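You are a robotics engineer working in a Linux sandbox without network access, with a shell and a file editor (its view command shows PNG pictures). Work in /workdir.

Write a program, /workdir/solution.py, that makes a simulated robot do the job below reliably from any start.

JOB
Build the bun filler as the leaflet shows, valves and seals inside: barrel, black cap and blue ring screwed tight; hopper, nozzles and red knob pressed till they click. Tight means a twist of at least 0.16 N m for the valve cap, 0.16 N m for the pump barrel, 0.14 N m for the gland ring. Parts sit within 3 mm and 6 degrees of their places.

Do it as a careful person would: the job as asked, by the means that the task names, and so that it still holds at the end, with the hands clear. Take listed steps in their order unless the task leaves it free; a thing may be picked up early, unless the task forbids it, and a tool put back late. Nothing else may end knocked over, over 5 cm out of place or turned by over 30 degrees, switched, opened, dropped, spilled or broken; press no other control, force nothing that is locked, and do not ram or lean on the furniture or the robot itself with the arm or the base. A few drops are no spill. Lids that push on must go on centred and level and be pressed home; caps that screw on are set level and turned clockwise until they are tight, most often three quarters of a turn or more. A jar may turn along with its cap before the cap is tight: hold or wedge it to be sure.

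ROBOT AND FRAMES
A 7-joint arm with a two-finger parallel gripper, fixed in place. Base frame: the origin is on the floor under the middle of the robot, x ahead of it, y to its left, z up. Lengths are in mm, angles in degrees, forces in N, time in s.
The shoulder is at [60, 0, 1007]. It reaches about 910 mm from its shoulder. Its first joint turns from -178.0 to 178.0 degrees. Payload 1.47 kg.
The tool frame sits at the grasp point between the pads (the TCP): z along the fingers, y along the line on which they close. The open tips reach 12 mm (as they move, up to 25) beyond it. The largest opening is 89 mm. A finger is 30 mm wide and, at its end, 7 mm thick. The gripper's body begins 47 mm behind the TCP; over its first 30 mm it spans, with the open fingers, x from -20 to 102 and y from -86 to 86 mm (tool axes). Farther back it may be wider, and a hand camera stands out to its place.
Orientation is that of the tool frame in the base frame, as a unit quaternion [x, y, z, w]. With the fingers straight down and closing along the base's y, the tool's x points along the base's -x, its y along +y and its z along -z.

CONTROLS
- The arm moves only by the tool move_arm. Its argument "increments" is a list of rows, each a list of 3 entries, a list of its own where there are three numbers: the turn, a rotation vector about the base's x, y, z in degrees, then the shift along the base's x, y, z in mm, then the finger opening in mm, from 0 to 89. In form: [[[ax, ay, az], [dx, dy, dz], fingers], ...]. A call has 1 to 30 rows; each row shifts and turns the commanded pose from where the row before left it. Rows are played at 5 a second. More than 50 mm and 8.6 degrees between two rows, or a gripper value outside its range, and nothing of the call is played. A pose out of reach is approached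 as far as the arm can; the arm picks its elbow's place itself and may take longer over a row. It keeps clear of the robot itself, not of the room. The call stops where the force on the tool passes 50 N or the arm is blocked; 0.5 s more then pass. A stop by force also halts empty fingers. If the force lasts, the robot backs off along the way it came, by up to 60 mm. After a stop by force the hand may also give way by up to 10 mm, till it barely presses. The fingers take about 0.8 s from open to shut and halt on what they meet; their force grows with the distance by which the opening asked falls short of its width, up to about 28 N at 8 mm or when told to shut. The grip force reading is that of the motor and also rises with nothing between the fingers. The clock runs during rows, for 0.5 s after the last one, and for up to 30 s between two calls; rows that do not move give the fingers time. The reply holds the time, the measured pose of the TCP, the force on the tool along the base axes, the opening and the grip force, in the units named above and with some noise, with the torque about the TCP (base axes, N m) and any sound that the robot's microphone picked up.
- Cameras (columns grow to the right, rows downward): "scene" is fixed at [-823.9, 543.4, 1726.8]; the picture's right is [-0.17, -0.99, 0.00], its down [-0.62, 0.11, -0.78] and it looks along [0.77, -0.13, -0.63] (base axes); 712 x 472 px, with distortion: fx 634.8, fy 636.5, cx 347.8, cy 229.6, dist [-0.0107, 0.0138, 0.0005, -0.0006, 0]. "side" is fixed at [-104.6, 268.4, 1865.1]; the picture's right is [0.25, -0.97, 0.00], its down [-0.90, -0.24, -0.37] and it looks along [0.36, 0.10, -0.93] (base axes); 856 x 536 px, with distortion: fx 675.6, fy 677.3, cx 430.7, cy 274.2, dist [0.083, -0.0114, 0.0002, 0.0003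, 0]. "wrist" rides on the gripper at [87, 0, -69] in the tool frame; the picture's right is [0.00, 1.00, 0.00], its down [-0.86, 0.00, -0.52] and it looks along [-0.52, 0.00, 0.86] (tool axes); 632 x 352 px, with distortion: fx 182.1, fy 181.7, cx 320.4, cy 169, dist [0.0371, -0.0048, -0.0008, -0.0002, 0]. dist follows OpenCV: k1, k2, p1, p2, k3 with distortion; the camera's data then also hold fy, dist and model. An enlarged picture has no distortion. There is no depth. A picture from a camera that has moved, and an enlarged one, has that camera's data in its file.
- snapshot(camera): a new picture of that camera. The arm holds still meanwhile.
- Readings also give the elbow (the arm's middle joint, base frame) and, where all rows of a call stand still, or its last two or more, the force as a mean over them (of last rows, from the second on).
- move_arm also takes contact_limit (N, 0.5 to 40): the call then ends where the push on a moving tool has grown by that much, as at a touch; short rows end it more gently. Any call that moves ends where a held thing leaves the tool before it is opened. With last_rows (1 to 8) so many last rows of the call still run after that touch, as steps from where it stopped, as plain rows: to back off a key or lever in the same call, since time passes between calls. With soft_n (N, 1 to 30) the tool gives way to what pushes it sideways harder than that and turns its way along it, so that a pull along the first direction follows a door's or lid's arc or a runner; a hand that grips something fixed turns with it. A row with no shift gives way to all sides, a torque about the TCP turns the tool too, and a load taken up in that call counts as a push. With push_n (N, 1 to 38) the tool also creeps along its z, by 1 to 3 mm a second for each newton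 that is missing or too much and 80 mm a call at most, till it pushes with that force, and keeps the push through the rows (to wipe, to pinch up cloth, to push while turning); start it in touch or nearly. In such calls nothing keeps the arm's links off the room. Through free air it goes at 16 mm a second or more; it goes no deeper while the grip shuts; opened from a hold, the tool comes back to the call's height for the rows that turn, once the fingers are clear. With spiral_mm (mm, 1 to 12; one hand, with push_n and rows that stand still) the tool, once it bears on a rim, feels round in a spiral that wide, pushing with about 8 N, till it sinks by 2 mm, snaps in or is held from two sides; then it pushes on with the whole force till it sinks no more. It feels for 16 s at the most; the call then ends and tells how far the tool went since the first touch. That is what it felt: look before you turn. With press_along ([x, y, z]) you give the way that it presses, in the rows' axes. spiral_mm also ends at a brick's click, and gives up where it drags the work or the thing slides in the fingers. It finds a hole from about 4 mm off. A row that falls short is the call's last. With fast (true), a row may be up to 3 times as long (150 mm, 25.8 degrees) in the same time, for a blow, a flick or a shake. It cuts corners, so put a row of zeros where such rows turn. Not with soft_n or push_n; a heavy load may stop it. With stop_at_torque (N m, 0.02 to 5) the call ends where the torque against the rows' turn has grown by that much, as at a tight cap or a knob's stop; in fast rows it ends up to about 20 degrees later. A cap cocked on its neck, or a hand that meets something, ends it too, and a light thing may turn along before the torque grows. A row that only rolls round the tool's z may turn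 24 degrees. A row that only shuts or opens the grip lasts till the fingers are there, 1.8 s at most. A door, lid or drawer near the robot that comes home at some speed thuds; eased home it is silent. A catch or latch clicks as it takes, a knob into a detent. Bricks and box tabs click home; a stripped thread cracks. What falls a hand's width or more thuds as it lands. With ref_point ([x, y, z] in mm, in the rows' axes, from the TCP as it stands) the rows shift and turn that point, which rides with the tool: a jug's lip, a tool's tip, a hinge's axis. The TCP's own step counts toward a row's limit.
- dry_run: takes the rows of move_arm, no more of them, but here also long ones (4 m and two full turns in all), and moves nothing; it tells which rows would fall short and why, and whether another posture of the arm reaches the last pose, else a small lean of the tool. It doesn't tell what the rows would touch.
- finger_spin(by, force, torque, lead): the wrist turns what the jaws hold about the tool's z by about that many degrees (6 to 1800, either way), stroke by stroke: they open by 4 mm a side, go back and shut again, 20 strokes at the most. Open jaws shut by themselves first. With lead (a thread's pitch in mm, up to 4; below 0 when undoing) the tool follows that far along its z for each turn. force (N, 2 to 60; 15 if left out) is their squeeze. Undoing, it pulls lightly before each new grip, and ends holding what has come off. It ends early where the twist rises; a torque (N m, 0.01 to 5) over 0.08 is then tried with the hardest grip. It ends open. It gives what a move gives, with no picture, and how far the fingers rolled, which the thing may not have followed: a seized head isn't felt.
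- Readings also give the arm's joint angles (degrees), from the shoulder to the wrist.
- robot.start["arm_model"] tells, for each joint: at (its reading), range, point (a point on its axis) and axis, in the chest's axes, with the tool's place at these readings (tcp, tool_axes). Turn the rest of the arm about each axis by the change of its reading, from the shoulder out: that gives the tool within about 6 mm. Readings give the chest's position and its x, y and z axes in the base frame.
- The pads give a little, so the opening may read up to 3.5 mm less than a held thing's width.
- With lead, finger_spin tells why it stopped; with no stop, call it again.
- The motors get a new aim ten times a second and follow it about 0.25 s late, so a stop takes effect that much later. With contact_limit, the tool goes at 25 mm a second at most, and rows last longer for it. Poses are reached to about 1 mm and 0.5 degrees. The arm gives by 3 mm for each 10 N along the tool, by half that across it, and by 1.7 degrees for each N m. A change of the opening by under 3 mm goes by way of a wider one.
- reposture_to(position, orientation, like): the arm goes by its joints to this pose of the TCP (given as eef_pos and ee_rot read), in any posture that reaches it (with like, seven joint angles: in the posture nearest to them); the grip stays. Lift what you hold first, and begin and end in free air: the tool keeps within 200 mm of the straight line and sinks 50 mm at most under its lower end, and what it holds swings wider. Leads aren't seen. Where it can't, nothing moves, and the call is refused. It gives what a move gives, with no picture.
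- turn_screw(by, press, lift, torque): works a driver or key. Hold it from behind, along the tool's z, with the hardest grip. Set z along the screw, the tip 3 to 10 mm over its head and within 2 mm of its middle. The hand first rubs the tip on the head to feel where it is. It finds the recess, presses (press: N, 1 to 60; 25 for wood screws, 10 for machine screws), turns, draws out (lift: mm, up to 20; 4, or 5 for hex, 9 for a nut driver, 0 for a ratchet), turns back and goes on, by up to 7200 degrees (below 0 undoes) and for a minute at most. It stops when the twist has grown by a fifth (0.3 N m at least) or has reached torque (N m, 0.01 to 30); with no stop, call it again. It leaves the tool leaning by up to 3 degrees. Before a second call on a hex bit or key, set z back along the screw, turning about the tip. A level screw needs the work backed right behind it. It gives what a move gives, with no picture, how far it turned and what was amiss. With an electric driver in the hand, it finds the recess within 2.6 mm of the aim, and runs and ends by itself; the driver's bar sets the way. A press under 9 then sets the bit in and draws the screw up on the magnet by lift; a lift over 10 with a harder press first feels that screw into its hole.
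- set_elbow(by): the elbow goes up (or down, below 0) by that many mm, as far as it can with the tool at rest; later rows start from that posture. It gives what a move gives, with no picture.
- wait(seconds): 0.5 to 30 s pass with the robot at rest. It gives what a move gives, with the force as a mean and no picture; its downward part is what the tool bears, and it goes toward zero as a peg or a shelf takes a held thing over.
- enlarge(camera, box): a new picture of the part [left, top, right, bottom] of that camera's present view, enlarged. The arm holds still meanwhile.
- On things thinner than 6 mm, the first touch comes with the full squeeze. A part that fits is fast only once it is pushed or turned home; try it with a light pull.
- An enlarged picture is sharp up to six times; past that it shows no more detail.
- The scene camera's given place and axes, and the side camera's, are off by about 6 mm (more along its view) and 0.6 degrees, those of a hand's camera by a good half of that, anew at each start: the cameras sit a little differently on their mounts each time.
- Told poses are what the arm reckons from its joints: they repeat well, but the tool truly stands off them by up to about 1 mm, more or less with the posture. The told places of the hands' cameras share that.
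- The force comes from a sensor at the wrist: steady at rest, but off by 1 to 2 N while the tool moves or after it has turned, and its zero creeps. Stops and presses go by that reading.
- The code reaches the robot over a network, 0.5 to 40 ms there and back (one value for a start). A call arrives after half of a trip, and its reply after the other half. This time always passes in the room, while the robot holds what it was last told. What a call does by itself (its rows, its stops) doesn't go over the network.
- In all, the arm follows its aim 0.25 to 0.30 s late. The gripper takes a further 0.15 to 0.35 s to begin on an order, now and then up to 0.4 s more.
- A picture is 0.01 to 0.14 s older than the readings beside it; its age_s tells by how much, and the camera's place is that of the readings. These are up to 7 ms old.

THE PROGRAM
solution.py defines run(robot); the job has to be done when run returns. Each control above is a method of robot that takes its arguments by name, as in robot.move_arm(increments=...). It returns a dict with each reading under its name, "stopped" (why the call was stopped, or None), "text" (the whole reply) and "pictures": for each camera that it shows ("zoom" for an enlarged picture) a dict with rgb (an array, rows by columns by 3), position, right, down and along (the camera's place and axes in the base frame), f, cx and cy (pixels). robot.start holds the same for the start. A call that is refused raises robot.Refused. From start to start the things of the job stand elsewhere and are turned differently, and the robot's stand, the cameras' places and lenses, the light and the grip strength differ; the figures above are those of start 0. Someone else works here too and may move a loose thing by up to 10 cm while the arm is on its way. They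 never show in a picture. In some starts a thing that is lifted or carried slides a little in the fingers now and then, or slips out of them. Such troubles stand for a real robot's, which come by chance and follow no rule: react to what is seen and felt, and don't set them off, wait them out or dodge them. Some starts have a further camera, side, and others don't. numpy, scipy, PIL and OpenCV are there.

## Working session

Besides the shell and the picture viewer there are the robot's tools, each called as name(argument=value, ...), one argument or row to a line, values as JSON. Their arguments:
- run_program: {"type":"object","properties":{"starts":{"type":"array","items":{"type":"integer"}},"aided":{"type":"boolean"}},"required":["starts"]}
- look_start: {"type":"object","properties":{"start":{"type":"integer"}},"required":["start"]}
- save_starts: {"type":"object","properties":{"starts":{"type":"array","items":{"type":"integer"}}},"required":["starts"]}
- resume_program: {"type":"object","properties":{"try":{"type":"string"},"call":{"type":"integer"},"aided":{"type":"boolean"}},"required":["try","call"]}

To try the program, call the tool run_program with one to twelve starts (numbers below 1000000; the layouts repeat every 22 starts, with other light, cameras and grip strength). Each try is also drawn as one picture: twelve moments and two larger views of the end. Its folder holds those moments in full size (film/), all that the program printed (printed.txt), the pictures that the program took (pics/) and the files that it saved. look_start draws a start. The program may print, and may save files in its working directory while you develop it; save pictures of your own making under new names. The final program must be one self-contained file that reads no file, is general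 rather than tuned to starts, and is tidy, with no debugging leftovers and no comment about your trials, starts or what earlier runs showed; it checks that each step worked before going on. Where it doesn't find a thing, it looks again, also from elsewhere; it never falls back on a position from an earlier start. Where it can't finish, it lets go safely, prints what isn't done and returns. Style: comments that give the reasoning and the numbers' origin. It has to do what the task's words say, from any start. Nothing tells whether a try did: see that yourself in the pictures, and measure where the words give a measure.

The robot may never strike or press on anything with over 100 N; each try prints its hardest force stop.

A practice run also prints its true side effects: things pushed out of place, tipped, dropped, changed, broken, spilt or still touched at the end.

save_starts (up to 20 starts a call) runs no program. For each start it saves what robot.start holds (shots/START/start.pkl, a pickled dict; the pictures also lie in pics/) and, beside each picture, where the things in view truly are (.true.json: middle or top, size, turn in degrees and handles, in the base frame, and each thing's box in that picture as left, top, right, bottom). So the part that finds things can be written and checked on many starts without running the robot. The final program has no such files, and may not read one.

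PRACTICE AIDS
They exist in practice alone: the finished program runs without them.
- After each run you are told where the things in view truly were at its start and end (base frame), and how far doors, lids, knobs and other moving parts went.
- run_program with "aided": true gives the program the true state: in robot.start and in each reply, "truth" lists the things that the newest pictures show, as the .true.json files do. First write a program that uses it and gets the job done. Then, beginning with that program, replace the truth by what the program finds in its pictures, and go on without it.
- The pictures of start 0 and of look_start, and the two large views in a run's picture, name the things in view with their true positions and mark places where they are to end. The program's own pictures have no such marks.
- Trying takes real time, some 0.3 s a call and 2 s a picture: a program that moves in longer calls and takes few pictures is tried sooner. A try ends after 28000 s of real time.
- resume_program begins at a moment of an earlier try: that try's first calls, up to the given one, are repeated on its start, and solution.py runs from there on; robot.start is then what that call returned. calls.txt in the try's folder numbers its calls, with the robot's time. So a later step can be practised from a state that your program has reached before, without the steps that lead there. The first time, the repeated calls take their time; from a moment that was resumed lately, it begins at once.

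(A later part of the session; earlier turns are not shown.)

```bash
cd /workdir && cat src/e_room.py src/g_steps.py src/i_build.py
```

```text
# ----------------------------------------------------------------------------------------
# What is known of the room.
# ----------------------------------------------------------------------------------------

# Things show 55 to 85 % of their edges; clutter that happens to fit stays under 50 %.
CONVINCING = 0.52


class Room:
    """Where the things are, as last seen."""

    def __init__(self):
        self.table = None  # points that span the table top
        self.base = None  # with all that has been mounted on it
        self.furniture = []  # the boards and the leaflet
        self.loose = []

    @property
    def things(self):
        return ([self.base] if self.base else []) + self.furniture + self.loose

    def others(self, *left_out):
        return [thing for thing in self.things if thing not in left_out]

    def find_table(self, pictures):
        """The table is the largest patch, at its height, that all views show as wood."""
        steps = np.arange(-1100, 1100, 10)
        points = np.stack(np.meshgrid(steps, steps, TABLE), -1).reshape(-1, 3)
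        votes, views = np.zeros((2, len(points)))
        for picture in pictures:
            seen = picture.inside(picture.project(points)[0])
            views[seen] += 1
            votes[seen] += picture.shows("wood", points[seen])
        wood = np.uint8(votes > 0.6 * views).reshape(len(steps), -1)
        # Things on the table cut its wood into pieces; widened by 50 mm they join up.
        count, patches = cv2.connectedComponents(cv2.dilate(wood, np.ones((11, 11))))
        if count < 2:
            raise Mishap("no table is in view")
        largest = np.bincount(patches[wood > 0]).argmax()
        self.table = points[(patches == largest).ravel()]

    def ground(self, points):
        """The height of the level surface under each point: the table, a board or the base."""
        heights = np.full(len(points), TABLE)
        for thing in self.things:
            if thing.kind.support:
                own = apply(inverse(thing.frame), points)[:, :2]
                for box in (solid for solid in thing.kind.solids if isinstance(solid, Box)):
                    over = ((own > box.low[:2]) & (own < box.high[:2])).all(1)
                    heights[over] = np.maximum(heights[over], TABLE + box.high[2])
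        return heights

    def bed(self, part):
        """If a part lies about flat, takes its tilt and height from the ground, which is surer."""
        if part.kind.lying:
            flat = Thing(part.kind, resting(part.kind, *part.kind.lying, azimuth_of(part.axis) - 90))
            flat.frame = shifted(flat.frame, [*(part.middle - flat.middle)[:2], *self.ground(part.middle[None])])
            if angle_between(flat.axis, part.axis) < 3 and norm(flat.middle - part.middle) < 3:
                part.frame = flat.frame

    def spots(self, grid, centre=SHOULDER, radius=1000):
        """A grid of places round a centre where something could stand."""
        steps = np.arange(-radius, radius, grid)
        spots = np.stack(np.meshgrid(centre[0] + steps, centre[1] + steps, TABLE), -1).reshape(-1, 3)
        spots = spots[norm((spots - centre)[:, :2], axis=1) < radius]
        spots = spots[within_hull(self.table, spots)]
        spots[:, 2] = self.ground(spots)
        return spots

    def free_spots(self, part, away_from=SHOULDER, by=0):
        """A few roomy, level places well within reach where a part can be set down."""
        spots = self.spots(20)
        spots = spots[norm((spots - away_from)[:, :2], axis=1) > by]
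        reach = norm((spots - SHOULDER)[:, :2], axis=1)
        # Between the things that stand on the table there is sure to be table.
        feet = np.vstack([apply(thing.frame, thing.kind.skin) for thing in self.furniture + [self.base]])
        spots = spots[(reach > 440) & (reach < 670) & within_hull(feet[feet[:, 2] < TABLE + 10], spots, -25)]
        footprint = (part.kind.girth if part.kind is LID else 22) + 8
        for azimuth in range(0, 360, 45):
            spots = spots[self.ground(spots + footprint * level(azimuth)) == spots[:, 2]]
        standing = np.vstack([apply(thing.frame, thing.kind.skin) for thing in self.others(part)])
        room = cKDTree(standing[standing[:, 2] > TABLE + BOARD + 2, :2]).query(spots[:, :2])[0]
        spots, room = spots[room > part.kind.girth + 20], room[room > part.kind.girth + 20]
        chosen = []
        for spot in spots[np.argsort(norm(spots - part.middle, axis=1) / 15 - np.minimum(room, 100))]:
            if len(chosen) < 5 and all(norm(spot - other) > 80 for other in chosen):
                chosen.append(spot)
        return chosen

    def find_fixture(self, kind, pictures, **where):
        """The base, a board or the leaflet, with how well it matches as its score; or None."""
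        guesses = Search(pictures, [thing for thing in self.things if thing.kind is not kind]).guesses(
            kind, *(kind.lying or (0, 0)), self.spots(10, **where) * [1, 1, 0] + TABLE * UP, 10, 1)
        if not guesses or guesses[0].score < 0.45:
            return None
        return fit(guesses[0], pictures, freedom((8, 8, 0), (0, 0, 4)), blur=8)

    def perches(self, kind, grid, **where):
        """Places at all heights where a part's lowest point may be if it leans or lies on a thing."""
        skin = np.vstack([apply(thing.frame, thing.kind.skin) for thing in self.things
                          if thing.kind is not LEAFLET])
        spots, layers = self.spots(grid, **where), []
        # Seen from above, an error in height shows half as much as one across.
        for height in np.arange(TABLE, skin[:, 2].max() + grid, 2 * grid):
            layers.append(spots * [1, 1, 0] + height * UP)
            props = cKDTree(skin[skin[:, 2] > height + grid, :2])
            spots = spots[props.query(spots[:, :2])[0] < kind.radius]
        return np.vstack(layers)

    def ways_to_rest(self, kind, **where):
        """Groups of (tilt, height, spots, grid) for a part, from the usual to the rare and costly."""
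        def on_ground(tilt, height):
            grid = 8 if kind.radius > 60 and 45 < tilt < 135 else 3
            return tilt, height, self.spots(grid, **where), grid

        # Parts stand or lean with one side on a board's edge; they lie or stand on their heads.
        lean = np.degrees(np.arctan(BOARD / (1.2 * kind.girth)))
        standing = [(0, 0)] + [(0, SEAL_REST)] * (kind is SEAL)
        standing += [(lean, BOARD / 1.2)] * bool(kind.height < 2 * kind.girth)
        fallen = [kind.lying] * bool(kind.lying) + [(180, kind.height)] * (kind is not SEAL)
        for ways in [standing, fallen] if kind.colour == "neutral" else [standing + fallen]:
            yield False, [on_ground(*way) for way in ways]
        # A part that has fallen may also be heaped on other things, at any tilt.
        grid = 3 if kind.radius < 30 else 8
        spots = self.perches(kind, grid, **where)
        yield True, [(tilt, -apply(resting(kind, tilt, 0, 0), kind.skin)[:, 2].min(), spots, grid)
                     for tilt in np.linspace(0, 180, int(np.pi / 2 * kind.lever / grid) + 2)]

    def find_parts(self, kind, count, pictures, ghosts=(), instead=None, **where):
        """Up to so many more parts of a kind, the likeliest first.

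        ghosts are finds that have turned out not to be any; instead is a part to be found anew.
        """
        # A doubtful find of another kind must not hide this one.
        sure = [thing for thing in self.others(instead)
                if thing not in self.loose or thing.kind is kind or thing.score > CONVINCING]
        found = []
        for heaped, ways in self.ways_to_rest(kind, **where):
            search = Search(pictures, sure, heaped)
            for tilt, height, spots, grid in ways:
                for guess in search.guesses(kind, tilt, height, spots, grid, count + 2):
                    if guess.score > 0.3 and all(norm(guess.middle - ghost.middle) > 10 for ghost in ghosts):
                        slack = freedom((grid, grid, grid), (10, 10, 0), guess.frame[:3, :3])
                        found.append(fit(guess, pictures, slack, sure, blur=grid + 1))
                        # The fit also counts edges that belong to known things; the guess doesn't.
                        found[-1].score -= max(found[-1].score - guess.score, 0) / 2
            best = []
            for thing in sorted(found, key=lambda thing: -thing.score):
                if all(norm(thing.middle - other.middle) > 1.5 * kind.radius for other in best):
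                    best.append(thing)
            if sum(thing.score > CONVINCING for thing in best) >= count:
                break
        return best[:count]

    def clearance(self, points, left_out=(), enough=30.0):
        """How near the points come to the table and the things, up to enough."""
        least = min(points[:, 2].min() - TABLE, enough)
        extent = Box(points.min(0), points.max(0))
        for thing in self.others(*left_out):
            if extent.distance(thing.middle[None])[0] > thing.kind.radius + least:
                continue
            own = apply(inverse(thing.frame), points)
            bounds, reach = thing.kind.bounds, max(least, 0)
            own = own[((own > bounds.low - reach) & (own < bounds.high + reach)).all(1)]
            for solid in thing.kind.solids if len(own) else ():
                least = min(least, solid.distance(own).min())
        return least


# ----------------------------------------------------------------------------------------
# The leaflet's steps, in its order. Heights are those of the part's foot over the table:
# entry, where it meets what it goes onto; rest, down to where the hand lowers it freely;
# seat, where it ends. The fingers don't fit into the sockets, so the inlet valve and the
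# seals are let go with the tips on the rim and slide down the last centimetre in the bore.
# ----------------------------------------------------------------------------------------

Step = namedtuple("Step", "name kind port entry rest seat fixing")
STEPS = [
    Step("inlet valve", VALVE, INLET, 72, 48, 38, "drop"),
    Step("outlet valve", VALVE, OUTLET, 62, 38.5, 38, "drop"),
    Step("black cap", CAP, OUTLET, 74, 60, 52, "screw"),
    Step("hopper seal", SEAL, INLET, 74, 73.3, 56, "drop"),
    Step("barrel seal", SEAL, PUMP, 54, 55.3, 38, "drop"),
    Step("barrel", BARREL, PUMP, 54, 50, 44, "screw"),
    Step("piston", PISTON, PUMP, 134, 44.5, 44, "drop"),
    Step("blue ring", GLAND, PUMP, 169, 130, 124, "screw"),
    Step("red knob", KNOB, PUMP, 169, 165, 160, "click"),
    Step("hopper", HOPPER, INLET, 74, 68, 62, "click"),
    Step("lid", LID, INLET, 172, 166, 164, "press"),
    Step("first nozzle", NOZZLE, SPIGOTS[0], 42, 37, 30, "click"),
    Step("second nozzle", NOZZLE, SPIGOTS[1], 42, 37, 30, "click"),
]


# ----------------------------------------------------------------------------------------
# The job.
# ----------------------------------------------------------------------------------------

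TIGHT = 0.28  # N m: near twice what is asked, since a thread loses 0.01 N m for each degree back
HARDEST_PRESS = 24.0  # the catches take under 15 N; at about 30 N a part slides in the fingers
LIGHT_PRESS = 8.0


def catches_before(step):
    """How many catches have to hold when a step begins."""
    return sum(other.fixing == "click" for other in STEPS[:STEPS.index(step)])


def catches_after(step):
    return catches_before(step) + (step.fixing == "click")


class Builder(Handler):
    """Does the leaflet's steps."""

    def place(self, step, height):
        """Where the step's part belongs, with its foot at a height."""
        return self.room.base.frame @ pose((*step.port, height))

    def lowest(self, step):
        """The part as low as the hand may have to take it; 3 mm allow for errors."""
        return Thing(step.kind, self.place(step, step.rest if step.fixing == "drop" else step.seat - 3))

    def misfit(self, part, step):
        """How far a part is beside and above its place, by its upper half, and its tilt."""
        upper = np.outer([0.5, 1], part.kind.height * UP)  # the foot is often hidden
        offsets = apply(part.frame, upper) - apply(self.place(step, step.seat), upper)
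        return norm(offsets[:, :2], axis=1).min(), offsets[1, 2], angle_between(part.axis, UP)

    def hover(self, step):
        """Brings the held part over its port, following the base if that has been moved."""
        for _ in range(3):
            put = self.planner.access(self.lowest(step), self.grasp, [self.held])
            if not put:
                break
            self.travel_over(shifted(put.tool, self.place(step, step.entry + SLIDE + 8)[:3, 3] - put.part.foot))
            self.check_hold()
            if self.follow_base([self.zoom(apply(self.room.base.frame, self.room.base.kind.skin), 0)], 2):
                return put
            self.find_base_again()
        raise Mishap(f"the {step.name} can't be brought over its place")

    def line_up(self, step, put):
        """Holds the part just over its port, by a picture that shows both."""
        self.come_down(self.tool_for(put.tool, self.place(step, step.entry + 14)))
        port = apply(self.place(step, step.entry), Box((-30, -30, -30), (30, 30, 0)).skin(60))
        self.follow_base([self.check_hold(port)], 0.7)
        self.come_down(self.tool_for(put.tool, self.place(step, step.entry + 9)))

    def insert(self, step):
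        """Lowers the held part into or onto its port, as far as it goes freely."""
        arm, put = self.arm, self.hover(step)
        for feel_round in (False, True, True):
            self.line_up(step, put)
            unloaded, goal = arm.force, self.tool_for(put.tool, self.place(step, step.rest))
            short = self.lower(goal, 4, unloaded)
            if short > 2.5 and feel_round and step.kind is not SEAL:  # a seal is held too lightly
                arm.play([arm.row()] * 5, push_n=8, spiral_mm=4)
                short = self.lower(pose([*arm.tool[:2, 3], goal[2, 3]]), 4, unloaded)
            if short < 2.5 or arm.caught > catches_before(step):
                return put, unloaded
            print(f"The {step.name} stopped {short:.0f} mm short.")
            self.ease(unloaded)
            arm.move([shifted(arm.tool, (step.entry + 14 - step.rest - short) * UP)], step=3)
        raise Mishap(f"the {step.name} doesn't go in")

    def press(self, step, unloaded):
        """Presses the held part home."""
        arm = self.arm
        # The lid has no catch, but pressing it also closes the hopper's if that has let go.
        force = HARDEST_PRESS if arm.caught < catches_after(step) else LIGHT_PRESS
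        home = self.tool_for(arm.tool, self.place(step, step.seat))[2, 3]
        self.lower(pose([*arm.tool[:2, 3], home - 6]), force, unloaded, 1.2)
        self.ease(unloaded)
        if step.fixing == "click" and arm.caught < catches_after(step) and arm.tool[2, 3] < home + 2.5:
            arm.caught += self.resists_pull(unloaded)

    def resists_pull(self, unloaded):
        """Tries a catch that wasn't heard with 4 N; the weakest lets go at 8 N."""
        arm, rest = self.arm, self.arm.tool
        for _ in range(8):
            if unloaded[2] - arm.force[2] < 4 and arm.tool[2, 3] < rest[2, 3] + 2:
                arm.nudge(0.8 * UP)
        resists = unloaded[2] - arm.force[2] >= 4
        self.lower(rest, 2, unloaded, 1)
        self.ease(unloaded)
        return resists

    def screw(self, step, unloaded, again):
        """Turns the held part clockwise until it is tight. Whether it got so."""
        arm = self.arm
        self.lower(shifted(arm.tool, -3 * UP), 2, unloaded, 1)
        self.ease(unloaded)
        self.held.frame, self.held = self.place(step, step.seat), None
        if again:  # it may be cocked on its thread
            arm.spin(by=-360, force=25, torque=2 * TIGHT, lead=-2)
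        for _ in range(4):  # the threads are three turns long
            axis = self.place(step, arm.tool[2, 3] - self.room.base.foot[2])
            square = pose(axis[:3, 3], swing(arm.tool[:3, 2], -UP) @ arm.tool[:3, :3])
            if norm((square - arm.tool)[:3, 3]) > 1.5 or angle_between(arm.tool[:3, 2], -UP) > 1.5:
                arm.set_fingers(max(arm.opening, self.grasp.width + 8))
                arm.settle(square)
            tight = arm.spin(by=720, force=25, torque=TIGHT, lead=2)
            if arm.reading["stopped"]:
                return tight
        return False

    def mount_part(self, part, step, plan, on_port):
        """Takes a part, puts it in its place and makes it fast. False if its thread didn't get tight."""
        self.take(part, plan.grasp, plan.take)
        access, unloaded, tight = plan.take, self.arm.force, True
        if not on_port:
            self.lift()
            access, unloaded = self.insert(step)
        if step.fixing == "screw":
            tight = self.screw(step, unloaded, on_port)
        elif step.fixing == "drop":
            self.ease(unloaded)
        else:
            self.press(step, unloaded)
        self.let_go(access.opening)
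        part.frame = self.place(step, step.seat)
        return tight

    def make_room(self, part, step):
        """Sets a part down more handily or, where the hand has no room, moves a neighbour away."""
        hindrances = self.planner.hindrances(part, self.lowest(step), step.fixing)
        for anyhow, (thing, spots) in product((False, True), hindrances):
            plan = (thing is part or self.inspect(thing)) and self.planner.aside(thing, spots, anyhow)
            if plan:
                self.take(thing, plan.grasp, plan.take)
                self.lift()
                self.set_down(plan.put)
                self.room.loose.sort(key=lambda other: other is not part)
                return
        raise Mishap(f"the hand can't get at the {part.kind.name}")

    def recover(self):
        """After a mishap: sets down what is still held, and gets the open hand out of the way."""
        arm, part = self.arm, self.held
        if self.has_hold():
            spots = [Thing(part.kind, pose(spot)) for spot in self.room.free_spots(part)]
            for place in spots + [Thing(part.kind, part.frame)]:
                put = self.planner.access(place, self.grasp, [part])
                if put:
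                    self.set_down(put)
                    return
            self.approach(shifted(arm.tool, (TABLE - arm.tool[2, 3]) * UP))  # onto whatever is below
        self.let_go(max(arm.width + 12, arm.opening))
        arm.note(self.robot.wait(seconds=3))  # it has fallen, and may still roll
        part.frame = pose([*part.middle[:2], self.room.ground(part.middle[None])[0]])

    def do(self, step):
        """Works on a step until the pictures show its part seated. Whether they do."""
        def heights(part):
            near = self.misfit(part, step)[0] < 20
            return [self.place(step, height) for height in np.linspace(step.seat, step.entry, 4)] * bool(near)

        arm, room, tight, on_port = self.arm, self.room, step.fixing != "screw", False
        for _ in range(16):
            try:
                if self.held:
                    self.recover()
                part = self.find(step.kind, heights)
                if not part:
                    print(f"No {step.kind.name} is to be seen.")
                    break
                beside, above, tilt = self.misfit(part, step)
                if tight and arm.caught >= catches_after(step) and max(beside, abs(above)) < 3 and tilt < 6:
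                    room.loose.remove(part)
                    room.base.kind = room.base.kind.plus(step.kind, step.port, step.seat)
                    return True
                # A part that sits on its port but isn't home gets one more go from there.
                on_port = not on_port and step.fixing != "drop" and beside < 3 and tilt < 6
                tight, arm.caught = step.fixing != "screw", min(arm.caught, catches_before(step))
                plan = self.planner.to_seat(part, self.lowest(step), step.fixing)
                if plan:
                    tight = self.mount_part(part, step, plan, on_port)
                else:
                    self.make_room(part, step)
            except (Mishap, self.robot.Refused) as trouble:
                print(f"At the {step.name}: {trouble}.")
        return False

    def withdraw(self):
        """Leaves the hand empty, open and well above the table."""
        for _ in range(3):
            with suppress(Mishap):
                if self.held:
                    self.recover()
        self.travel_over(from_polar([to_polar(self.arm.tool)[0], 500, OVERHEAD, 0, 0, 0]))
        self.arm.set_fingers(WIDE)


def run(robot):
    builder, left = Builder(robot), list(STEPS)
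    try:
        builder.get_to_know_room()
        while left and builder.do(left[0]):
            left.pop(0)
    except (Mishap, robot.Refused) as trouble:
        print(f"Giving up: {trouble}.")
    try:
        builder.withdraw()
    except (Mishap, robot.Refused) as trouble:
        print(f"The hand isn't clear: {trouble}.")
    print(f"Not done: {', '.join(step.name for step in left)}." if left else "The bun filler is built.")
```

```bash
cd /workdir && cat src/f_plan.py; cat build.sh; ls dev; ls runs 2>/dev/null | tail -12; ls
```

```text
# ----------------------------------------------------------------------------------------
# Planning how to hold a part, so that the hand fits both where it is and where it is to go.
# ----------------------------------------------------------------------------------------

BACK_OFF = 45.0  # the hand comes and goes along its fingers over this length
CLEAR = 2.9  # the least distance that the hand keeps from all that it doesn't grip
HAND_SPAN = 110.0  # the hand with its camera stands out this far from the tool's axis
PITCHES = (0, 3, 6, -6, 12, -12, 20, -20, 30, -30, 40, -40, 50, 60, 68, 90, 110, 125, 135)

Grasp = namedtuple("Grasp", "cost pitch width frame")  # frame: the tool in the part's frame
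Access = namedtuple("Access", "cost tool opening part")  # how the open hand gets at a part
Plan = namedtuple("Plan", "grasp take put")

# Taken by its flange, a lying hopper would swing mouth down. In these grasps, from the foot's
# side, the pads' edges also bear on its cone, 23 mm from the flange, and prop it.
FLANGE = 44.6
CRADLES = [Grasp(20 + k, pitch, FLANGE,
                 pose(12.7 * UP, pointing_down(0, pitch)) @ pose((8, 0, past - tip_reach(FLANGE))))
           for k, (pitch, past) in enumerate(((105, 14), (100, 10), (95, 7.5)))]


def keeps_off(kind, frame, width):
    """Whether, in a grasp, nothing of the hand but the pads touches the part."""
    hand = apply(frame, hand_points(round(width + 2.4)))
    return kind.solids[0].distance(hand[kind.bounds.distance(hand) < 1]).min(initial=1) > 0.6


@lru_cache(maxsize=None)
def grasps(kind):
    """The ways to hold a part with the fingers closing square to its axis, the firmest first."""
    ways = CRADLES * (kind is HOPPER)
    for pitch, (low, high, widths, side, handicap) in product(PITCHES, kind.holds):
        heights, widths = np.linspace(low, high, 30), np.linspace(*np.broadcast_to(widths, 2), 30)
        rotation, options = pointing_down(0, pitch), []
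        corners = np.array([[-16, 0, 0], [16, 0, 0]]) @ rotation.T
        onward, centred = np.copysign(1, pitch), abs(corners[0, 0])
        lying = resting(kind, *(kind.lying or (90, kind.girth)), 0) @ pose(rotation=turn(90 * onward * UP))
        # A grasp is set by how far down the part the tips' corners reach and how far past its
        # axis. The ground limits the first where the part stands, the second where it lies.
        for bottom in np.unique([-4, 1, 2.2, abs(low) / 2, low, low + 3, (low + high) / 2]):
            at_axis = np.array([-onward * centred, side, bottom - corners[:, 2].min()])
            deepest = (apply(lying, at_axis + corners)[:, 2].min() - 1.7) * (abs(pitch) >= 30)
            for past in np.unique([min(deepest, 7), min(deepest, 12), 7, 12, 20, 30, centred, 1.6 * centred]):
                tips = at_axis + [onward * past, 0, 0]
                x, _, z = ((np.outer(heights, UP) + [0, side, 0] - tips) @ rotation).T
                held = (abs(x) < 15) & (z < 0.01) & (z > -35)
                firmness = min(held.mean() * (high - low) / min(high - low, 18), 1)
                if past < 4 or firmness < 0.45 or bottom < low and abs(pitch) < 20:
                    continue
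                width = widths[held].max()
                frame = pose(tips, rotation) @ pose((0, 0, -tip_reach(width)))
                if keeps_off(kind, frame, width):
                    cost = (handicap + abs(pitch) / 10 + 4 * (1 - firmness) + abs(x[held].mean()) / 12
                            + abs(bottom - low) / 30)
                    marks = [cost, -bottom, min(past - deepest, 1)]
                    options.append((marks, Grasp(cost, pitch, width, frame)))
        kept = []  # a grasp is of no use if another is as good in all three respects
        for marks, grasp in sorted(options, key=lambda option: option[0]):
            if not any(np.all(np.less_equal(other, marks)) for other in kept):
                kept.append(marks)
                ways.append(grasp)
    return sorted(ways, key=lambda grasp: grasp.cost)


@lru_cache(maxsize=None)
def makeshifts(kind):
    """Ways to pinch a part anywhere, across its axis or end to end, to get it out of a corner."""
    heights = np.linspace(3, kind.height - 3, int(kind.height / 15) + 1 + (kind.height > 10))
    places = [(pitch, pose(height * UP, pointing_down(0, pitch)))
              for pitch in range(-165, 181, 15) for height in heights]
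    places.append((90, pose((kind.girth - 9, 0, 0), pointing_down(90) @ turn([90, 0, 0]))))
    ways = []
    for (pitch, place), side, past in product(places, (0, 11, -11), (9, 4.5)):
        tips = place @ pose((side, 0, past))
        skin = apply(inverse(tips), kind.skin)
        skin = skin[Box((-16, -60, -41), (16, 60, 0)).distance(skin) < 0]
        low, high = skin[:, 1].min(), skin[:, 1].max()
        frame = tips @ pose((0, (low + high) / 2, -tip_reach(min(high - low, WIDE))))
        # Each pad has to bear with its face, 3 mm or more from its edges.
        faced = skin[(abs(skin[:, 0]) < 13) & (skin[:, 2] < -3)]
        bearing = [faced[abs(faced[:, 1] - y) < 0.5] for y in (low, high)]
        if high - low < 50 and all(map(len, bearing)) and keeps_off(kind, frame, high - low):
            lever = (np.vstack(bearing).mean(0) - apply(inverse(tips), kind.middle))[::2]
            ways.append(Grasp(norm(lever) / 25 + abs(side) / 20 + (9 - past) / 5, pitch, high - low, frame))
    return sorted(ways, key=lambda grasp: grasp.cost) * (kind is not HOPPER)  # that one is too heavy


def suits(grasp, fixing):
    """Whether a part can be mounted in a grasp. To screw, the wrist must roll about its axis."""
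    if fixing == "screw":
        return grasp.pitch == 0 and abs(grasp.frame[0, 3]) < 0.1
    return abs(grasp.pitch) <= 30


def steady(grasp, part):
    """Whether a grasp holds a part against its weight. Only the hopper is heavy enough to swing."""
    cradled = any(grasp is cradle for cradle in CRADLES)
    return grasp.width != FLANGE or cradled == (part.axis[2] < 0.95)


def backed_off(tool, by=BACK_OFF):
    return tool @ pose((0, 0, -by))


def squared_up(frame):
    """A round part's frame, turned about its own axis so that its y is level."""
    axis = frame[:3, 2]
    y = unit(np.cross(axis, frame[:3, 3] - SHOULDER) if abs(axis[2]) > 0.9999 else np.cross(UP, axis))
    return pose(frame[:3, 3], np.stack([np.cross(y, axis), y, axis], 1))


class Planner:
    """Chooses grasps that the arm can reach and for which the hand has room."""

    def __init__(self, arm, room):
        self.arm, self.room = arm, room
        self.refused = []  # poses to which the robot found no way

    def strain(self, tool):
        """How awkward a pose is for the arm; infinite where it can't get there."""
        posture = self.arm.posture(tool)
        if posture is None or any(norm((tool - other)[:3, 3]) < 60 and norm(turn_vector(tool @ inverse(other))) < 25
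                                  for other in self.refused):
            return np.inf
        joints, points = posture
        # The forearm and the wrist's housing are up to 85 mm thick about their axes.
        if self.room.clearance(np.linspace(points[3], points[4], 4), enough=85) < 85:
            return np.inf
        # With the upper arm leaning back the shoulder spins round; near the end of the roll
        # the elbow swings out.
        return max(8 - joints[1], 0) / 40 + abs(joints[6]) / 150 + max(abs(joints[6]) - 140, 0) / 15

    def access(self, part, grasp, left_out):
        """The best turn about a part's axis at which the open hand can come to a grasp, or None."""
        best = None
        tools = [squared_up(part.frame) @ pose(rotation=turn(roll * UP)) @ grasp.frame
                 for roll in range(0, 360, 10) if steady(grasp, part)]
        tools = [tool for tool in tools if tool[2, 2] < -0.3]  # any flatter, the wrist would meet the table
        rolls = [abs(to_polar(tool)[3]) / 150 + abs(tool[2, 1]) * 3 for tool in tools]
        for least, tool in sorted(zip(rolls, tools), key=lambda pair: pair[0]):
            if best and least >= best.cost:
                break
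            if self.room.clearance(apply(tool, hand_points(round(grasp.width))), left_out, 4) < CLEAR:
                continue
            strain = self.strain(backed_off(tool))
            if np.isinf(strain) or np.isinf(self.strain(tool)):
                continue
            way = [backed_off(tool, by) for by in (0, 12, 28, BACK_OFF)]
            way += [shifted(tool, 30 * UP), shifted(way[-1], 40 * UP), shifted(way[-1], 90 * UP)]
            tips = apply(tool, [[0, 0, tip_reach(grasp.width) - 5]])
            blind = not in_sight(tips, (way[3] @ CAMERA)[:3, 3], self.room.others(*left_out))[0]
            for gap in (8, 4):
                opening = round(grasp.width + 2 * gap)
                cost = strain + blind + abs(tool[2, 1]) * 3 + (8 - gap) / 8
                for frame in way:
                    clearance = self.room.clearance(apply(frame, hand_points(opening)), left_out, 12)
                    cost += (12 - clearance) / 20
                    if clearance < CLEAR or best and cost >= best.cost:
                        break
                else:
                    best = Access(cost, tool, opening, part)
        return best

    def transfer(self, part, goals, choice):
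        """The best of some grasps to take a part and put it in one of the poses, or None."""
        best, least = None, np.inf
        for grasp in choice:
            if grasp.cost > least or best and grasp.cost > best.grasp.cost + 0.75:
                break
            take = self.access(part, grasp, [part])
            for goal in goals if take else ():
                put = self.access(Thing(part.kind, goal), grasp, [part])
                if put and grasp.cost + take.cost + put.cost < least:
                    best, least = Plan(grasp, take, put), grasp.cost + take.cost + put.cost
                    break
        return best

    def to_seat(self, part, seated, fixing):
        """The way from where a part is straight to its place on the filler, or None."""
        choice = (grasp for grasp in grasps(part.kind) if suits(grasp, fixing)
                  and (fixing != "screw" or self.fits_at(seated, grasp, fixing, [part])))
        return self.transfer(part, [seated.frame], choice)

    def fits_at(self, seated, grasp, fixing, left_out):
        """Whether the hand has room to mount a part; to screw it, it must have room all round."""
        put = self.access(seated, grasp, left_out)
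        return put and all(
            self.room.clearance(apply(put.tool @ pose(rotation=turn(roll * UP)), hand_points(put.opening)),
                                left_out, 4) > CLEAR for roll in range(0, 360 * (fixing == "screw"), 15))

    def hindrances(self, part, seated, fixing):
        """What to move when a part can't go straight to its seat, the most promising first, and where to."""
        def neighbours(thing):
            gaps = {other: norm((other.middle - thing.middle)[:2]) - other.kind.girth
                    for other in self.room.loose if other is not part}
            return [(other, self.room.free_spots(other, thing.middle, HAND_SPAN + other.kind.girth + 10))
                    for other in sorted(gaps, key=gaps.get)[:2] if gaps[other] < HAND_SPAN]

        if any(self.fits_at(seated, grasp, fixing, [part]) for grasp in grasps(part.kind) if suits(grasp, fixing)):
            return [(part, self.room.free_spots(part))] + neighbours(part)
        return neighbours(seated)

    def laid_down(self, part, tilt, spots):
        """Poses in which a part has room on the spots at that tilt."""
        height = -apply(resting(part.kind, tilt, 0, 0), part.kind.skin)[:, 2].min()
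        # With its top more or less toward the robot it is the easiest to stand up from there.
        for spot, skew in product(spots, (70, -70, 100, -100, 30, -30)):
            goal = shifted(resting(part.kind, tilt, height, azimuth_of(spot - SHOULDER) + 90 + skew), spot)
            if self.room.clearance(apply(goal, part.kind.skin) + 3 * UP, [part], 3) > 1:
                yield goal

    def aside(self, part, spots, anyhow):
        """The way to stand a part on one of the spots or, failing that, to lay it down handier there.

        anyhow: in a makeshift grasp, and if need be tilted as it is.
        """
        kind = part.kind
        choice = makeshifts(kind) if anyhow else grasps(kind)
        plan = self.transfer(part, [pose(spot) for spot in spots], [grasp for grasp in choice if abs(grasp.pitch) < 90])
        if not plan and kind.lying:
            handy = (goal for goal in self.laid_down(part, kind.lying[0], spots)
                     if any(self.access(Thing(kind, goal), grasp, [part])
                            for grasp in grasps(kind) if 30 <= grasp.pitch < 90))
            plan = self.transfer(part, list(islice(handy, 10)), choice)
        if not plan and anyhow:  # the lid, held by its rim, is stood on its edge and settles by itself
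            tilt = 30 if kind is LID else angle_between(part.axis, UP)
            plan = self.transfer(part, list(self.laid_down(part, tilt, spots)), choice)
        return plan
#!/bin/bash
# ./build.sh final | ./build.sh [python lines appended after the trace]
cd /workdir
if [ "$1" = final ]; then cat src/*.py > solution.py; else { cat src/*.py dev/trace.py; echo "$1"; } > solution.py; fi
python -m py_compile solution.py && rm -rf __pycache__ && wc -l solution.py
basic.py
cal.pkl
caps.pkl
collect.py
exp_head.py
fallen46.pkl
fallen49.pkl
fallen51.pkl
fallen52.pkl
fallen53.pkl
fallen58.pkl
fallen60.pkl
fallen61.pkl
falls.py
fitbase.py
fitparts.py
fits.py
geo.py
hand.py
hand2.py
moves.py
off.py
room44.pkl
room45.pkl
room46.pkl
room47.pkl
room48.pkl
room49.pkl
room50.pkl
room51.pkl
room52.pkl
room53.pkl
room54.pkl
room55.pkl
room56.pkl
room57.pkl
room58.pkl
room59.pkl
room60.pkl
room61.pkl
room62.pkl
room63.pkl
rote.py
shape.py
show.py
sub.py
test_fallen.py
test_fallplan.py
test_find.py
test_hold.py
test_plan.py
test_reach.py
trace.py
tri.py
tri2.py
021_start58
021_start60
021_start61
022_start51
023_start102
023_start104
023_start105
023_start93
023_start94
023_start95
023_start96
023_start99
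L
Q
S
build.sh
dev
lay.py
mont.py
pics
runs
shots
solution.py
src
src_v1
src_v2
src_v3
start0
```

```bash
cd /workdir && cp -r src src_v4 && cat dev/trace.py dev/falls.py dev/sub.py dev/fits.py S L Q
```

```text
# ======================= dev trace (not part of the final file) =======================
import time as _time, pickle as _pickle, traceback as _tb, os as _os, builtins as _bi
cv2.setNumThreads(1)
try:
    import ctypes as _ct, glob as _gl
    for _l in _gl.glob(_os.path.dirname(np.__file__)+'/../*.libs/*openblas*'):
        for _n in ('scipy_openblas_set_num_threads64_','scipy_openblas_set_num_threads','openblas_set_num_threads'):
            try: getattr(_ct.CDLL(_l),_n)(1)
            except Exception: pass
except Exception: pass
_N={'bun filler base':BASE,'poppet valve':VALVE,'sealing ring':SEAL,'pump piston':PISTON,'hopper lid':LID,'filling nozzle':NOZZLE,'valve cap':CAP,'pump barrel':BARREL,'gland ring':GLAND,'plunger knob':KNOB,'custard hopper':HOPPER}
class _G: best={}; log=None; b=None; n=0; truth=[]; t=0; npic=0; ctx=[]; out=[]
def _L(*a): _bi.print(f'{_G.n:4d} {_G.t:6.1f}',*a,file=_G.log,flush=True)
def print(*a): _L('PRINT',*a); _G.out.append(' '.join(map(str,a)))
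def _r(v,k=1): return np.round(np.asarray(v,float),k).tolist()
class _Spy:
    def __init__(s,r): s.r=r; s.start=r.start; s.Refused=r.Refused
    def __getattr__(s,name):
        def call(**kw):
            if _time.time()-_G.t0>MAXREAL: raise RuntimeError('dev time limit')
            _G.n+=1; rep=getattr(s.r,name)(**kw); _G.t=rep.get('time_s',_G.t)
            if name=='enlarge':
                _G.truth=rep.get('truth',[]); _G.z=rep['pictures']['zoom']
            elif name=='dry_run':
                if 'would fall short' in rep: _L('  DRY',rep['text'][:300].replace('\n',' | '))
            else:
                ex=[l[:110] for l in rep['text'].split('\n') if l.split(':')[0] not in ('time_s','eef_pos','ee_rot','contact_force','ft_torque','gripper_width','gripper_force','joint angles','elbow','chest position','chest axes','mean force',"joints allow a turn about the tool's z of",'stops so far')]
                _L('    .',name[:6],len(kw.get('increments',[])),*[f'{k[:4]}={v}' for k,v in kw.items() if k not in('increments','position','orientation','like')],rep['eef_pos'],'F',rep['contact_force'],'w',rep['gripper_width'],rep['gripper_force'],'q',[int(a) for a in rep['joint angles']],*(['!!']+ex if ex else []))
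            return rep
        return call
def _err(t):
    c=[x for x in _G.truth if x['name'] in _N and _N[x['name']].name==t.kind.name]
    if not c: return ''
    x=min(c,key=lambda x:norm(t.middle-x['centre'])); return f"ERR {_r(t.middle+_G.b.offset-x['centre'])} true tilt {x['tilt']}"
def _kn(k): return k.name+(str(len(k.solids)-8) if k.name=='base' and k is not BASE else '')
_fit0=fit; _FITS=[]
def fit(thing,pictures,*a,**k):
    r=_fit0(thing,pictures,*a,**k); c=_G.ctx[-1] if _G.ctx else ''
    key=(c,r.kind.name,tuple(p.id for p in pictures)); better=r.score>_G.best.get(key,-1)+.02
    if better: _G.best[key]=r.score
    if better and c not in('find_parts',) and not (c=='check_neighbours' and r.score>.45):
        ids=[p.id for p in pictures]; _FITS.append((c,_kn(r.kind),thing.frame,r.frame,ids,r.score,[(_kn(t.kind),t.frame) for t in _G.b.room.things if t is not _G.b.held and norm(t.middle-thing.middle)>1e-6]))
        _L(f'  fit#{len(_FITS)-1}',c,r.kind.name,'pics',ids if len(ids)<5 else len(ids),'score %.2f'%r.score,'moved',_r(r.middle-thing.middle),'foot',_r(r.foot),'tilt %.1f'%angle_between(r.axis,UP),_err(r))
    return r
def _wrap(cls,name,show=None):
    f=getattr(cls,name)
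    def g(self,*a,**k):
        _G.ctx.append(name); t0=_time.process_time()
        try: r=f(self,*a,**k)
        finally: _G.ctx.pop()
        if show: _L(' >',name,show(self,r,*a),'cpu %.1f'%(_time.process_time()-t0))
        return r
    setattr(cls,name,g)
def _pl(s,p,*a): return p and f'p{p[0].pitch} w{p[0].width:.0f} tilt {angle_between(p[2].part.axis,UP):.0f} g{_r(p[0].frame[:3,3])} c{p[0].cost:.1f} take {_r(to_polar(p[1].tool),0)} o{p[1].opening} c{p[1].cost:.1f} put {_r(to_polar(p[2].tool),0)} o{p[2].opening} c{p[2].cost:.1f}'
_wrap(Planner,'to_seat',_pl); _wrap(Planner,'aside',_pl)
_wrap(Room,'find_parts',lambda s,r,k,*a:(k.name,[(_r(t.middle,0),round(angle_between(t.axis,UP)),round(float(t.score),2)) for t in r])); _wrap(Room,'find_fixture')
for _n in ('inspect','check_neighbours','calibrate','take','set_down'): _wrap(Handler,_n)
_wrap(Handler,'check_hold',lambda s,r,*a:f'in hand {_r(s.in_hand[:3,3]-inverse(s.grasp.frame)[:3,3])} axis {_r(np.degrees(s.in_hand[:3,2]-inverse(s.grasp.frame)[:3,2]))}')
_wrap(Handler,'lower',lambda s,r,*a:f'short {r:.1f} off {_r((s.arm.tool-a[0])[:2,3])}'); _wrap(Handler,'table_azimuth',lambda s,r:r)
for _n in ('hover','line_up'): _wrap(Builder,_n)
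for _n in ('screw','recover','resists_pull'): _wrap(Builder,_n,lambda s,r,*a:r)
_photo0=Handler.photograph
def _photo(s,box):
    p=_photo0(s,box); p.id=_G.npic; _G.npic+=1; z=_G.z
    _pickle.dump(dict(png=cv2.imencode('.jpg',z['rgb'],[cv2.IMWRITE_JPEG_QUALITY,96,cv2.IMWRITE_JPEG_SAMPLING_FACTOR,0x111111])[1],f=z['f'],cx=z['cx'],cy=z['cy'],told=p.told,w=s.arm.width,load=s.held and (s.held.kind.name,p.screens[1].frame),truth=_G.truth,ctx=list(_G.ctx)),_G.picf)
    return p
Handler.photograph=_photo
def _state(b): 
    f=lambda L:[(t.kind.name,t.frame) for t in L]
    return dict(table=b.room.table,base=b.room.base.frame,furniture=f(b.room.furniture),loose=f(b.room.loose),caught=b.arm.caught,mount=b.mount.copy(),offset=b.offset,lens=b.lens,opening=b.arm.opening,n=_G.n,start={k:v for k,v in b.robot.start.items() if k in('arm_model','chest position','chest axes')})
_do0=Builder.do; _STATES={}
def _do(s,step):
    _L('==== STEP',STEPS.index(step),step.name); _STATES[STEPS.index(step)]=_state(s); _pickle.dump((_STATES,_FITS),open('states.pkl','wb')); r=_do0(s,step)
    if r: _L('  DONE',STEPS.index(step),_r(_G.mis))
    return r
Builder.do=_do
_mis0=Builder.misfit
def _mis(s,*a): _G.mis=_mis0(s,*a); return _G.mis
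Builder.misfit=_mis
_init0=Handler.__init__
def _init(s,robot): _G.b=s; _init0(s,robot)
Handler.__init__=_init
_run0=run
RESUME=None; FRESH=None; GO_ON=False; LAST=None; ONLY=None; MAXREAL=4200
def run(robot):
    _G.log=open('log.txt','w'); _G.picf=open('pics.pkl','wb'); spy=_Spy(robot); _G.t0=t0=_time.time()
    try:
        if RESUME:
            K={k.name:k for k in list(PARTS)+[BASE,LEAFLET,FITTINGS_BOARD,PARTS_BOARD]}; f=lambda L:[Thing(K[n],F) for n,F in L]
            st=_pickle.load(open(f'/workdir/runs/{RESUME[0]}/states.pkl','rb'))[0][RESUME[1]]
            spy.start=dict(robot.wait(seconds=0.5)); spy.start.update(st['start'],pictures={'wrist':st['lens']}); b=Builder(spy); r=b.room; _G.n=st['n']+1
            r.table=st['table']; r.base=Thing(BASE,st['base']); r.furniture=f(st['furniture']); r.loose=f(st['loose']); b.arm.caught=st['caught']; b.mount[:]=st['mount']; b.offset=st['offset']; b.arm.opening=st['opening']; b.surveys=1
            for step in STEPS[:RESUME[1]]: r.base.kind=r.base.kind.plus(step.kind,step.port,step.seat)
            for step in STEPS[RESUME[1]:LAST]:
                if not b.do(step): break
        else:
            if FRESH:
                st=_pickle.load(open(f'/workdir/runs/{FRESH}/states.pkl','rb'))[0][0]
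                spy.start=dict(robot.wait(seconds=0.5)); spy.start.update(st['start'],pictures={'wrist':st['lens']})
                def know(b):
                    K={k.name:k for k in list(PARTS)+[BASE,LEAFLET,FITTINGS_BOARD,PARTS_BOARD]}; r=b.room
                    r.table=st['table']; r.base=Thing(BASE,st['base']); r.furniture=[Thing(K[n],F) for n,F in st['furniture']]; b.mount[:]=st['mount']; b.offset=st['offset']; b.surveys=1
                    r.loose=[Thing(K[n],F,sc) for n,F,sc in _pickle.load(open(f'/workdir/dev/fallen{FRESH[-2:]}.pkl','rb')) if sc>.5]
                Handler.get_to_know_room=know
            if GO_ON:
                do=Builder.do; Builder.do=lambda s,step: do(s,step) or print('FAILED STEP',step.name) or setattr(s.arm,'caught',catches_after(step)) or True
            if LAST is not None: del STEPS[LAST:]
            if ONLY: STEPS[:]=[STEPS[i] for i in ONLY]
            _run0(spy)
    except Exception: _L('CRASH',_tb.format_exc()); _G.out.append('CRASH '+_tb.format_exc()[-300:])
    _pickle.dump((_STATES,_FITS),open('states.pkl','wb')); _G.picf.close()
    _L('END real %.0f cpu %.0f rss %d'%(_time.time()-t0,_time.process_time(),__import__('resource').getrusage(0).ru_maxrss/1024)); _bi.print(len(_G.out),'lines;',' '.join(_G.out[-1:])[-300:])
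def collect_falls():
    """dev only: let each part go somewhere on its way, photograph where it ends"""
    FALLS=[]
    def do(s,step):
        rng=np.random.default_rng(int(abs(s.room.base.foot[0])*1000)+STEPS.index(step)); arm=s.arm
        try:
            _L('==== STEP',STEPS.index(step),step.name); _STATES[STEPS.index(step)]=_state(s)
            part=next((t for t in s.room.loose if t.kind is step.kind),None)
            if part and s.inspect(part):
                plan=s.planner.to_seat(part,s.lowest(step),step.fixing)
                if plan:
                    s.take(part,plan.grasp,plan.take); s.lift()
                    goal=shifted(plan.put.tool,s.place(step,step.entry+35)[:3,3]-plan.put.part.foot)
                    rows=arm.rows(next(r for r in s.routes(goal) if arm.can_follow(r)))+[arm.row()]*4; k=rng.integers(2,len(rows)-5)
                    arm.opening=min(89.,s.grasp.width+14); rows=rows[:k]+[[r[0],r[1],arm.opening] for r in rows[k:]]
                    arm.play(rows); s.recover(); s.room.loose.remove(part)
                    P=s.look_at(part,margins=(170,)); FALLS.append((step.kind.name,part.frame,[p.id for p in P],_state(s)))
        except (Mishap,s.robot.Refused,StopIteration) as e:
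            print('trouble',e)
            if s.held:
                with suppress(Mishap): s.recover()
        if step is STEPS[-1]:
            arm.set_fingers(89); s.surveys=0; P=s.survey(s.table_azimuth()); FALLS.append(('survey',None,[p.id for p in P],_state(s)))
        _pickle.dump(FALLS,open('falls.pkl','wb'))
        return True
    Builder.do=do
def no_mount():
    class Ready(Exception): pass
    def mount(s,part,*a): _L('READY',part.kind.name,_err(part)); s.room.loose.sort(key=lambda t:t is part); raise Ready
    Builder.mount_part=mount; do=Builder.do
    def do2(s,step):
        try: return do(s,step)
        except Ready: return True
    Builder.do=do2
def chaos(table):
    """dev only: table maps the base's rough (x, y) to the steps whose part is let go on its way"""
    hover=Builder.hover; done=set()
    def h(s,step):
        i=STEPS.index(step); arm=s.arm; drops=table[min(table,key=lambda k:norm(s.room.base.foot[:2]-k))]
        if i in drops and i not in done:
            done.add(i); rng=np.random.default_rng(int(abs(s.room.base.foot[0])*1000)+i); put=s.planner.access(s.lowest(step),s.grasp,[s.held])
            goal=shifted(put.tool,s.place(step,step.entry+35)[:3,3]-put.part.foot)
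            rows=arm.rows(next(r for r in s.routes(goal) if arm.can_follow(r)))+[arm.row()]*4; k=rng.integers(3,len(rows)-5)
            arm.play(rows[:k]+[[r[0],r[1],min(89.,s.grasp.width+14)] for r in rows[k:k+5]]); arm.play([arm.row()]*2); raise Mishap('DEV DROP')
        return hover(s,step)
    Builder.hover=h
exec(open('/workdir/dev/off.py').read())
class Run:
    def __init__(s,name):
        s.name=name; d='/workdir/runs/'+name; s.F=pickle.load(open(d+'/falls.pkl','rb')) if os.path.exists(d+'/falls.pkl') else []; s.ST=pickle.load(open(d+'/states.pkl','rb'))[0]; s.P=[]; f=open(d+'/pics.pkl','rb')
        while True:
            try: s.P.append(pickle.load(f))
            except Exception: break
        st=list(s.ST.values())[0]; s.mount=st['mount']; s.offset=st['offset']; s.lay=int(name.split('start')[1])%22
    def pic(s,i):
        z=dict(s.P[i]); z['rgb']=cv2.imdecode(z['png'],1); p=Picture(z,z['told'],s.mount,[Thing(hand_in_view(round(z['w'])),z['told']@inverse(CAMERA))]); p.raw=z['rgb']; p.truth=z['truth']; return p
    def room(s,st):
        room,arm,r=load_room(44+s.lay); f=lambda L:[Thing(KINDS[n],F,.7) for n,F in L]
        room.table=st['table']; room.base=Thing(BASE,st['base']); room.furniture=f(st['furniture']); room.loose=f(st['loose'])
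        r.start=dict(r.start); r.start.update(st['start']); return room,Arm(r)
    def fallen(s,k):
        """truth of the part that fell at fall k"""
        name,frame,ids,st=s.F[k]; kind=KINDS[name]
        before=[t['centre'] for z in s.P[:ids[0]] for t in z['truth'] if NAMES.get(t['name']) is kind]
        for j,z in enumerate(s.P[ids[0]:]):
            for t in z['truth']:
                if NAMES.get(t['name']) is kind and min(norm(np.subtract(t['centre'],b)) for b in before)>1.5: return t,j<2
        return None,False
RUNS=[os.path.basename(d) for d in sorted(glob.glob('/workdir/runs/021_*'))]
if __name__=='__main__':
    ims=[]
    for n in RUNS:
        R=Run(n); out=[]
        for k,(name,frame,ids,st) in enumerate(R.F[:-1]):
            t,local=R.fallen(k)
            if not t: out.append(name+':-'); continue
            out.append(f"{name.split()[-1]}:{t['tilt']}@{t['centre'][2]-740:.0f}/{norm((frame[:3,3]-t['centre'])[:2]):.0f}{'' if local else '*'}")
            if local and t['tilt']>3:
                p=max((R.pic(i) for i in ids),key=lambda p:-norm(p.project(np.array(t['centre']))[0]-p.size/2)); c=p.project(np.array(t['centre']))[0]; h=(KINDS[name].radius+25)*p.focal/p.project(np.array(t['centre']))[1]
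                im=cv2.warpAffine(p.raw,np.array([[80/h,0,80-c[0]*80/h],[0,80/h,80-c[1]*80/h]]),(160,160),flags=cv2.INTER_CUBIC); cv2.putText(im,f"{n[-2:]}.{k} {t['tilt']}",(2,14),0,.5,(255,255,0),1); ims.append(im)
        print(n,' '.join(out))
    while len(ims)%9: ims.append(0*ims[0])
    cv2.imwrite('/tmp/m.jpg',np.vstack([np.hstack(ims[i:i+9]) for i in range(0,len(ims),9)])[...,::-1],[1,92])
def sub(f,a,b,n=1):
    import glob
    f=glob.glob(f'/workdir/src/{f}*')[0] if '/' not in f else f
    s=open(f).read(); assert s.count(a)==n,(f,a[:60],s.count(a)); open(f,'w').write(s.replace(a,b))
def cut(f,a,z,b):
    """replace from the start of a up to (not including) z"""
    import glob
    f=glob.glob(f'/workdir/src/{f}*')[0] if '/' not in f else f
    s=open(f).read(); assert s.count(a)==1,(f,a,s.count(a)); i=s.index(a); j=s.index(z,i+1) if z else len(s); open(f,'w').write(s[:i]+b+s[j:])
"""python dev/fits.py RUN fit# fit# .. | pN (picture N plain) -> /tmp/m.jpg"""
exec(open('/workdir/dev/off.py').read())
d=glob.glob('/workdir/runs/'+sys.argv[1]+'*')[0]; ST,F=pickle.load(open(d+'/states.pkl','rb')); mount=list(ST.values())[0]['mount']
P=[]; f=open(d+'/pics.pkl','rb')
while True:
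    try: P.append(pickle.load(f))
    except Exception: break
def pic(i):
    z=dict(P[i]); z['rgb']=cv2.imdecode(z['png'],1); s=[Thing(hand_in_view(round(z['w'])),z['told']@inverse(CAMERA))]
    p=Picture(z,z['told'],mount,s); p.load=z['load'] and Thing(KINDS[z['load'][0]],z['load'][1]); p.raw=z['rgb']; p.truth=z['truth']; return p
if __name__=='__main__':
    ims=[]
    for a in sys.argv[2:]:
        if a[0]=='p': ims.append(pic(int(a[1:])).raw.copy()); cv2.putText(ims[-1],a,(5,20),0,.7,(255,255,0),2); continue
        c,k,f0,f1,ids,sc,oth=F[int(a)]
        for i in ids[:2]:
            p=pic(i)
            if p.load and c!='check_hold': p.screens.append(p.load)
            p.rgb=p.raw; im=draw(p,[Thing(KINDS[k],f1)],1,[Thing(KINDS[n],x) for n,x in oth if not(n==k and norm((x-f0)[:3,3])<45)]); cv2.putText(im,f'#{a} p{i} {c} {sc:.2f}',(5,20),0,.7,(255,255,0),2); ims.append(im)
    W=640; ims=[cv2.resize(i,(W,int(W*352/632)),interpolation=cv2.INTER_AREA) for i in ims]
    n=1 if len(ims)==1 else 2
    while len(ims)%n: ims.append(0*ims[0])
    cv2.imwrite('/tmp/m.jpg',np.vstack([np.hstack(ims[i:i+n]) for i in range(0,len(ims),n)])[...,::-1],[1,92])
#!/usr/bin/env python3
"""./S runprefix [maxlines]: what was out of the ordinary"""
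import sys,glob,re
for d in sorted(glob.glob('/workdir/runs/'+sys.argv[1]+'*')):
    out=[]; done=0; end=''; last=None
    for l in open(d+'/log.txt'):
        m=re.match(r'\s*(\d+)\s+([\d.]+)\s+(.*)',l)
        if not m: out.append(l.rstrip()[:150]); continue
        n,t,s=m.groups(); s=re.sub(r' cpu \S+$','',s).replace('.0,',',').replace(', ',',').replace('-0,','0,')
        if s.startswith('DONE'): done+=1; continue
        if s.startswith('END'): end=f'{n} calls {t}s {s}'; continue
        if s.startswith('PRINT'): s=s[6:]
        elif s.startswith('> aside'): s=' '.join(s.split()[1:3])
        elif re.match('> (press|screw) False|> resists|CRASH',s): pass
        elif s.startswith('DRY'): s='DRY'
        elif 'heard' in s and re.search('heard: (?!snap)',s) or '50 N' in s or 'blocked' in s: s=s[s.index('!!'):][:70]
        elif s.startswith('> check_hold') and max(map(abs,eval(s.split()[4])))>5: s='slid '+s.split()[4]
        else: continue
        if s!=last and 'is built' not in s: out.append(f'{n} {s[:110]}')
        last=s
    print('##',d.split('/')[-1],'done',done,end); print('   '+' | '.join(out[:int(sys.argv[2]) if len(sys.argv)>2 else 16]))
#!/bin/bash
# L run from to [q]
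d=$(ls -d /workdir/runs/$1*|head -1)
if [ "$4" = q ]; then awk -v a=$2 -v b=$3 '$1>=a && $1<=b' $d/log.txt | cut -c1-220
else awk -v a=$2 -v b=$3 '$1>=a && $1<=b' $d/log.txt | sed -E 's/ q \[[^]]*\]//; s/ cpu 0.[0-9]//; s/ +\. move_a/ m/; s/^ *([0-9]+) +[0-9.]+/\1/; s/, /,/g; s/stopped in row ([0-9]+): the force on the tool changed.*/TOUCH/' | cut -c1-200; fi
#!/bin/bash
# ./Q run from to : planning/inspection lines only
awk -v a=${2:-0} -v b=${3:-99999} '$1>=a && $1<=b' runs/$1/log.txt | grep "inspect \|> to_seat\|> aside\|PRINT\|====\|READY\|find_parts\|!!\|DONE" | grep -v " base pics" | sed 's/, /,/g; s/\.0\b//g; s/ pics \[[0-9,]*\]//; s/ moved \[[^]]*\]//; s/ q \[[^]]*\]//; s/^ *\([0-9]*\) *[0-9.]* */\1 /' | cut -c1-170
```

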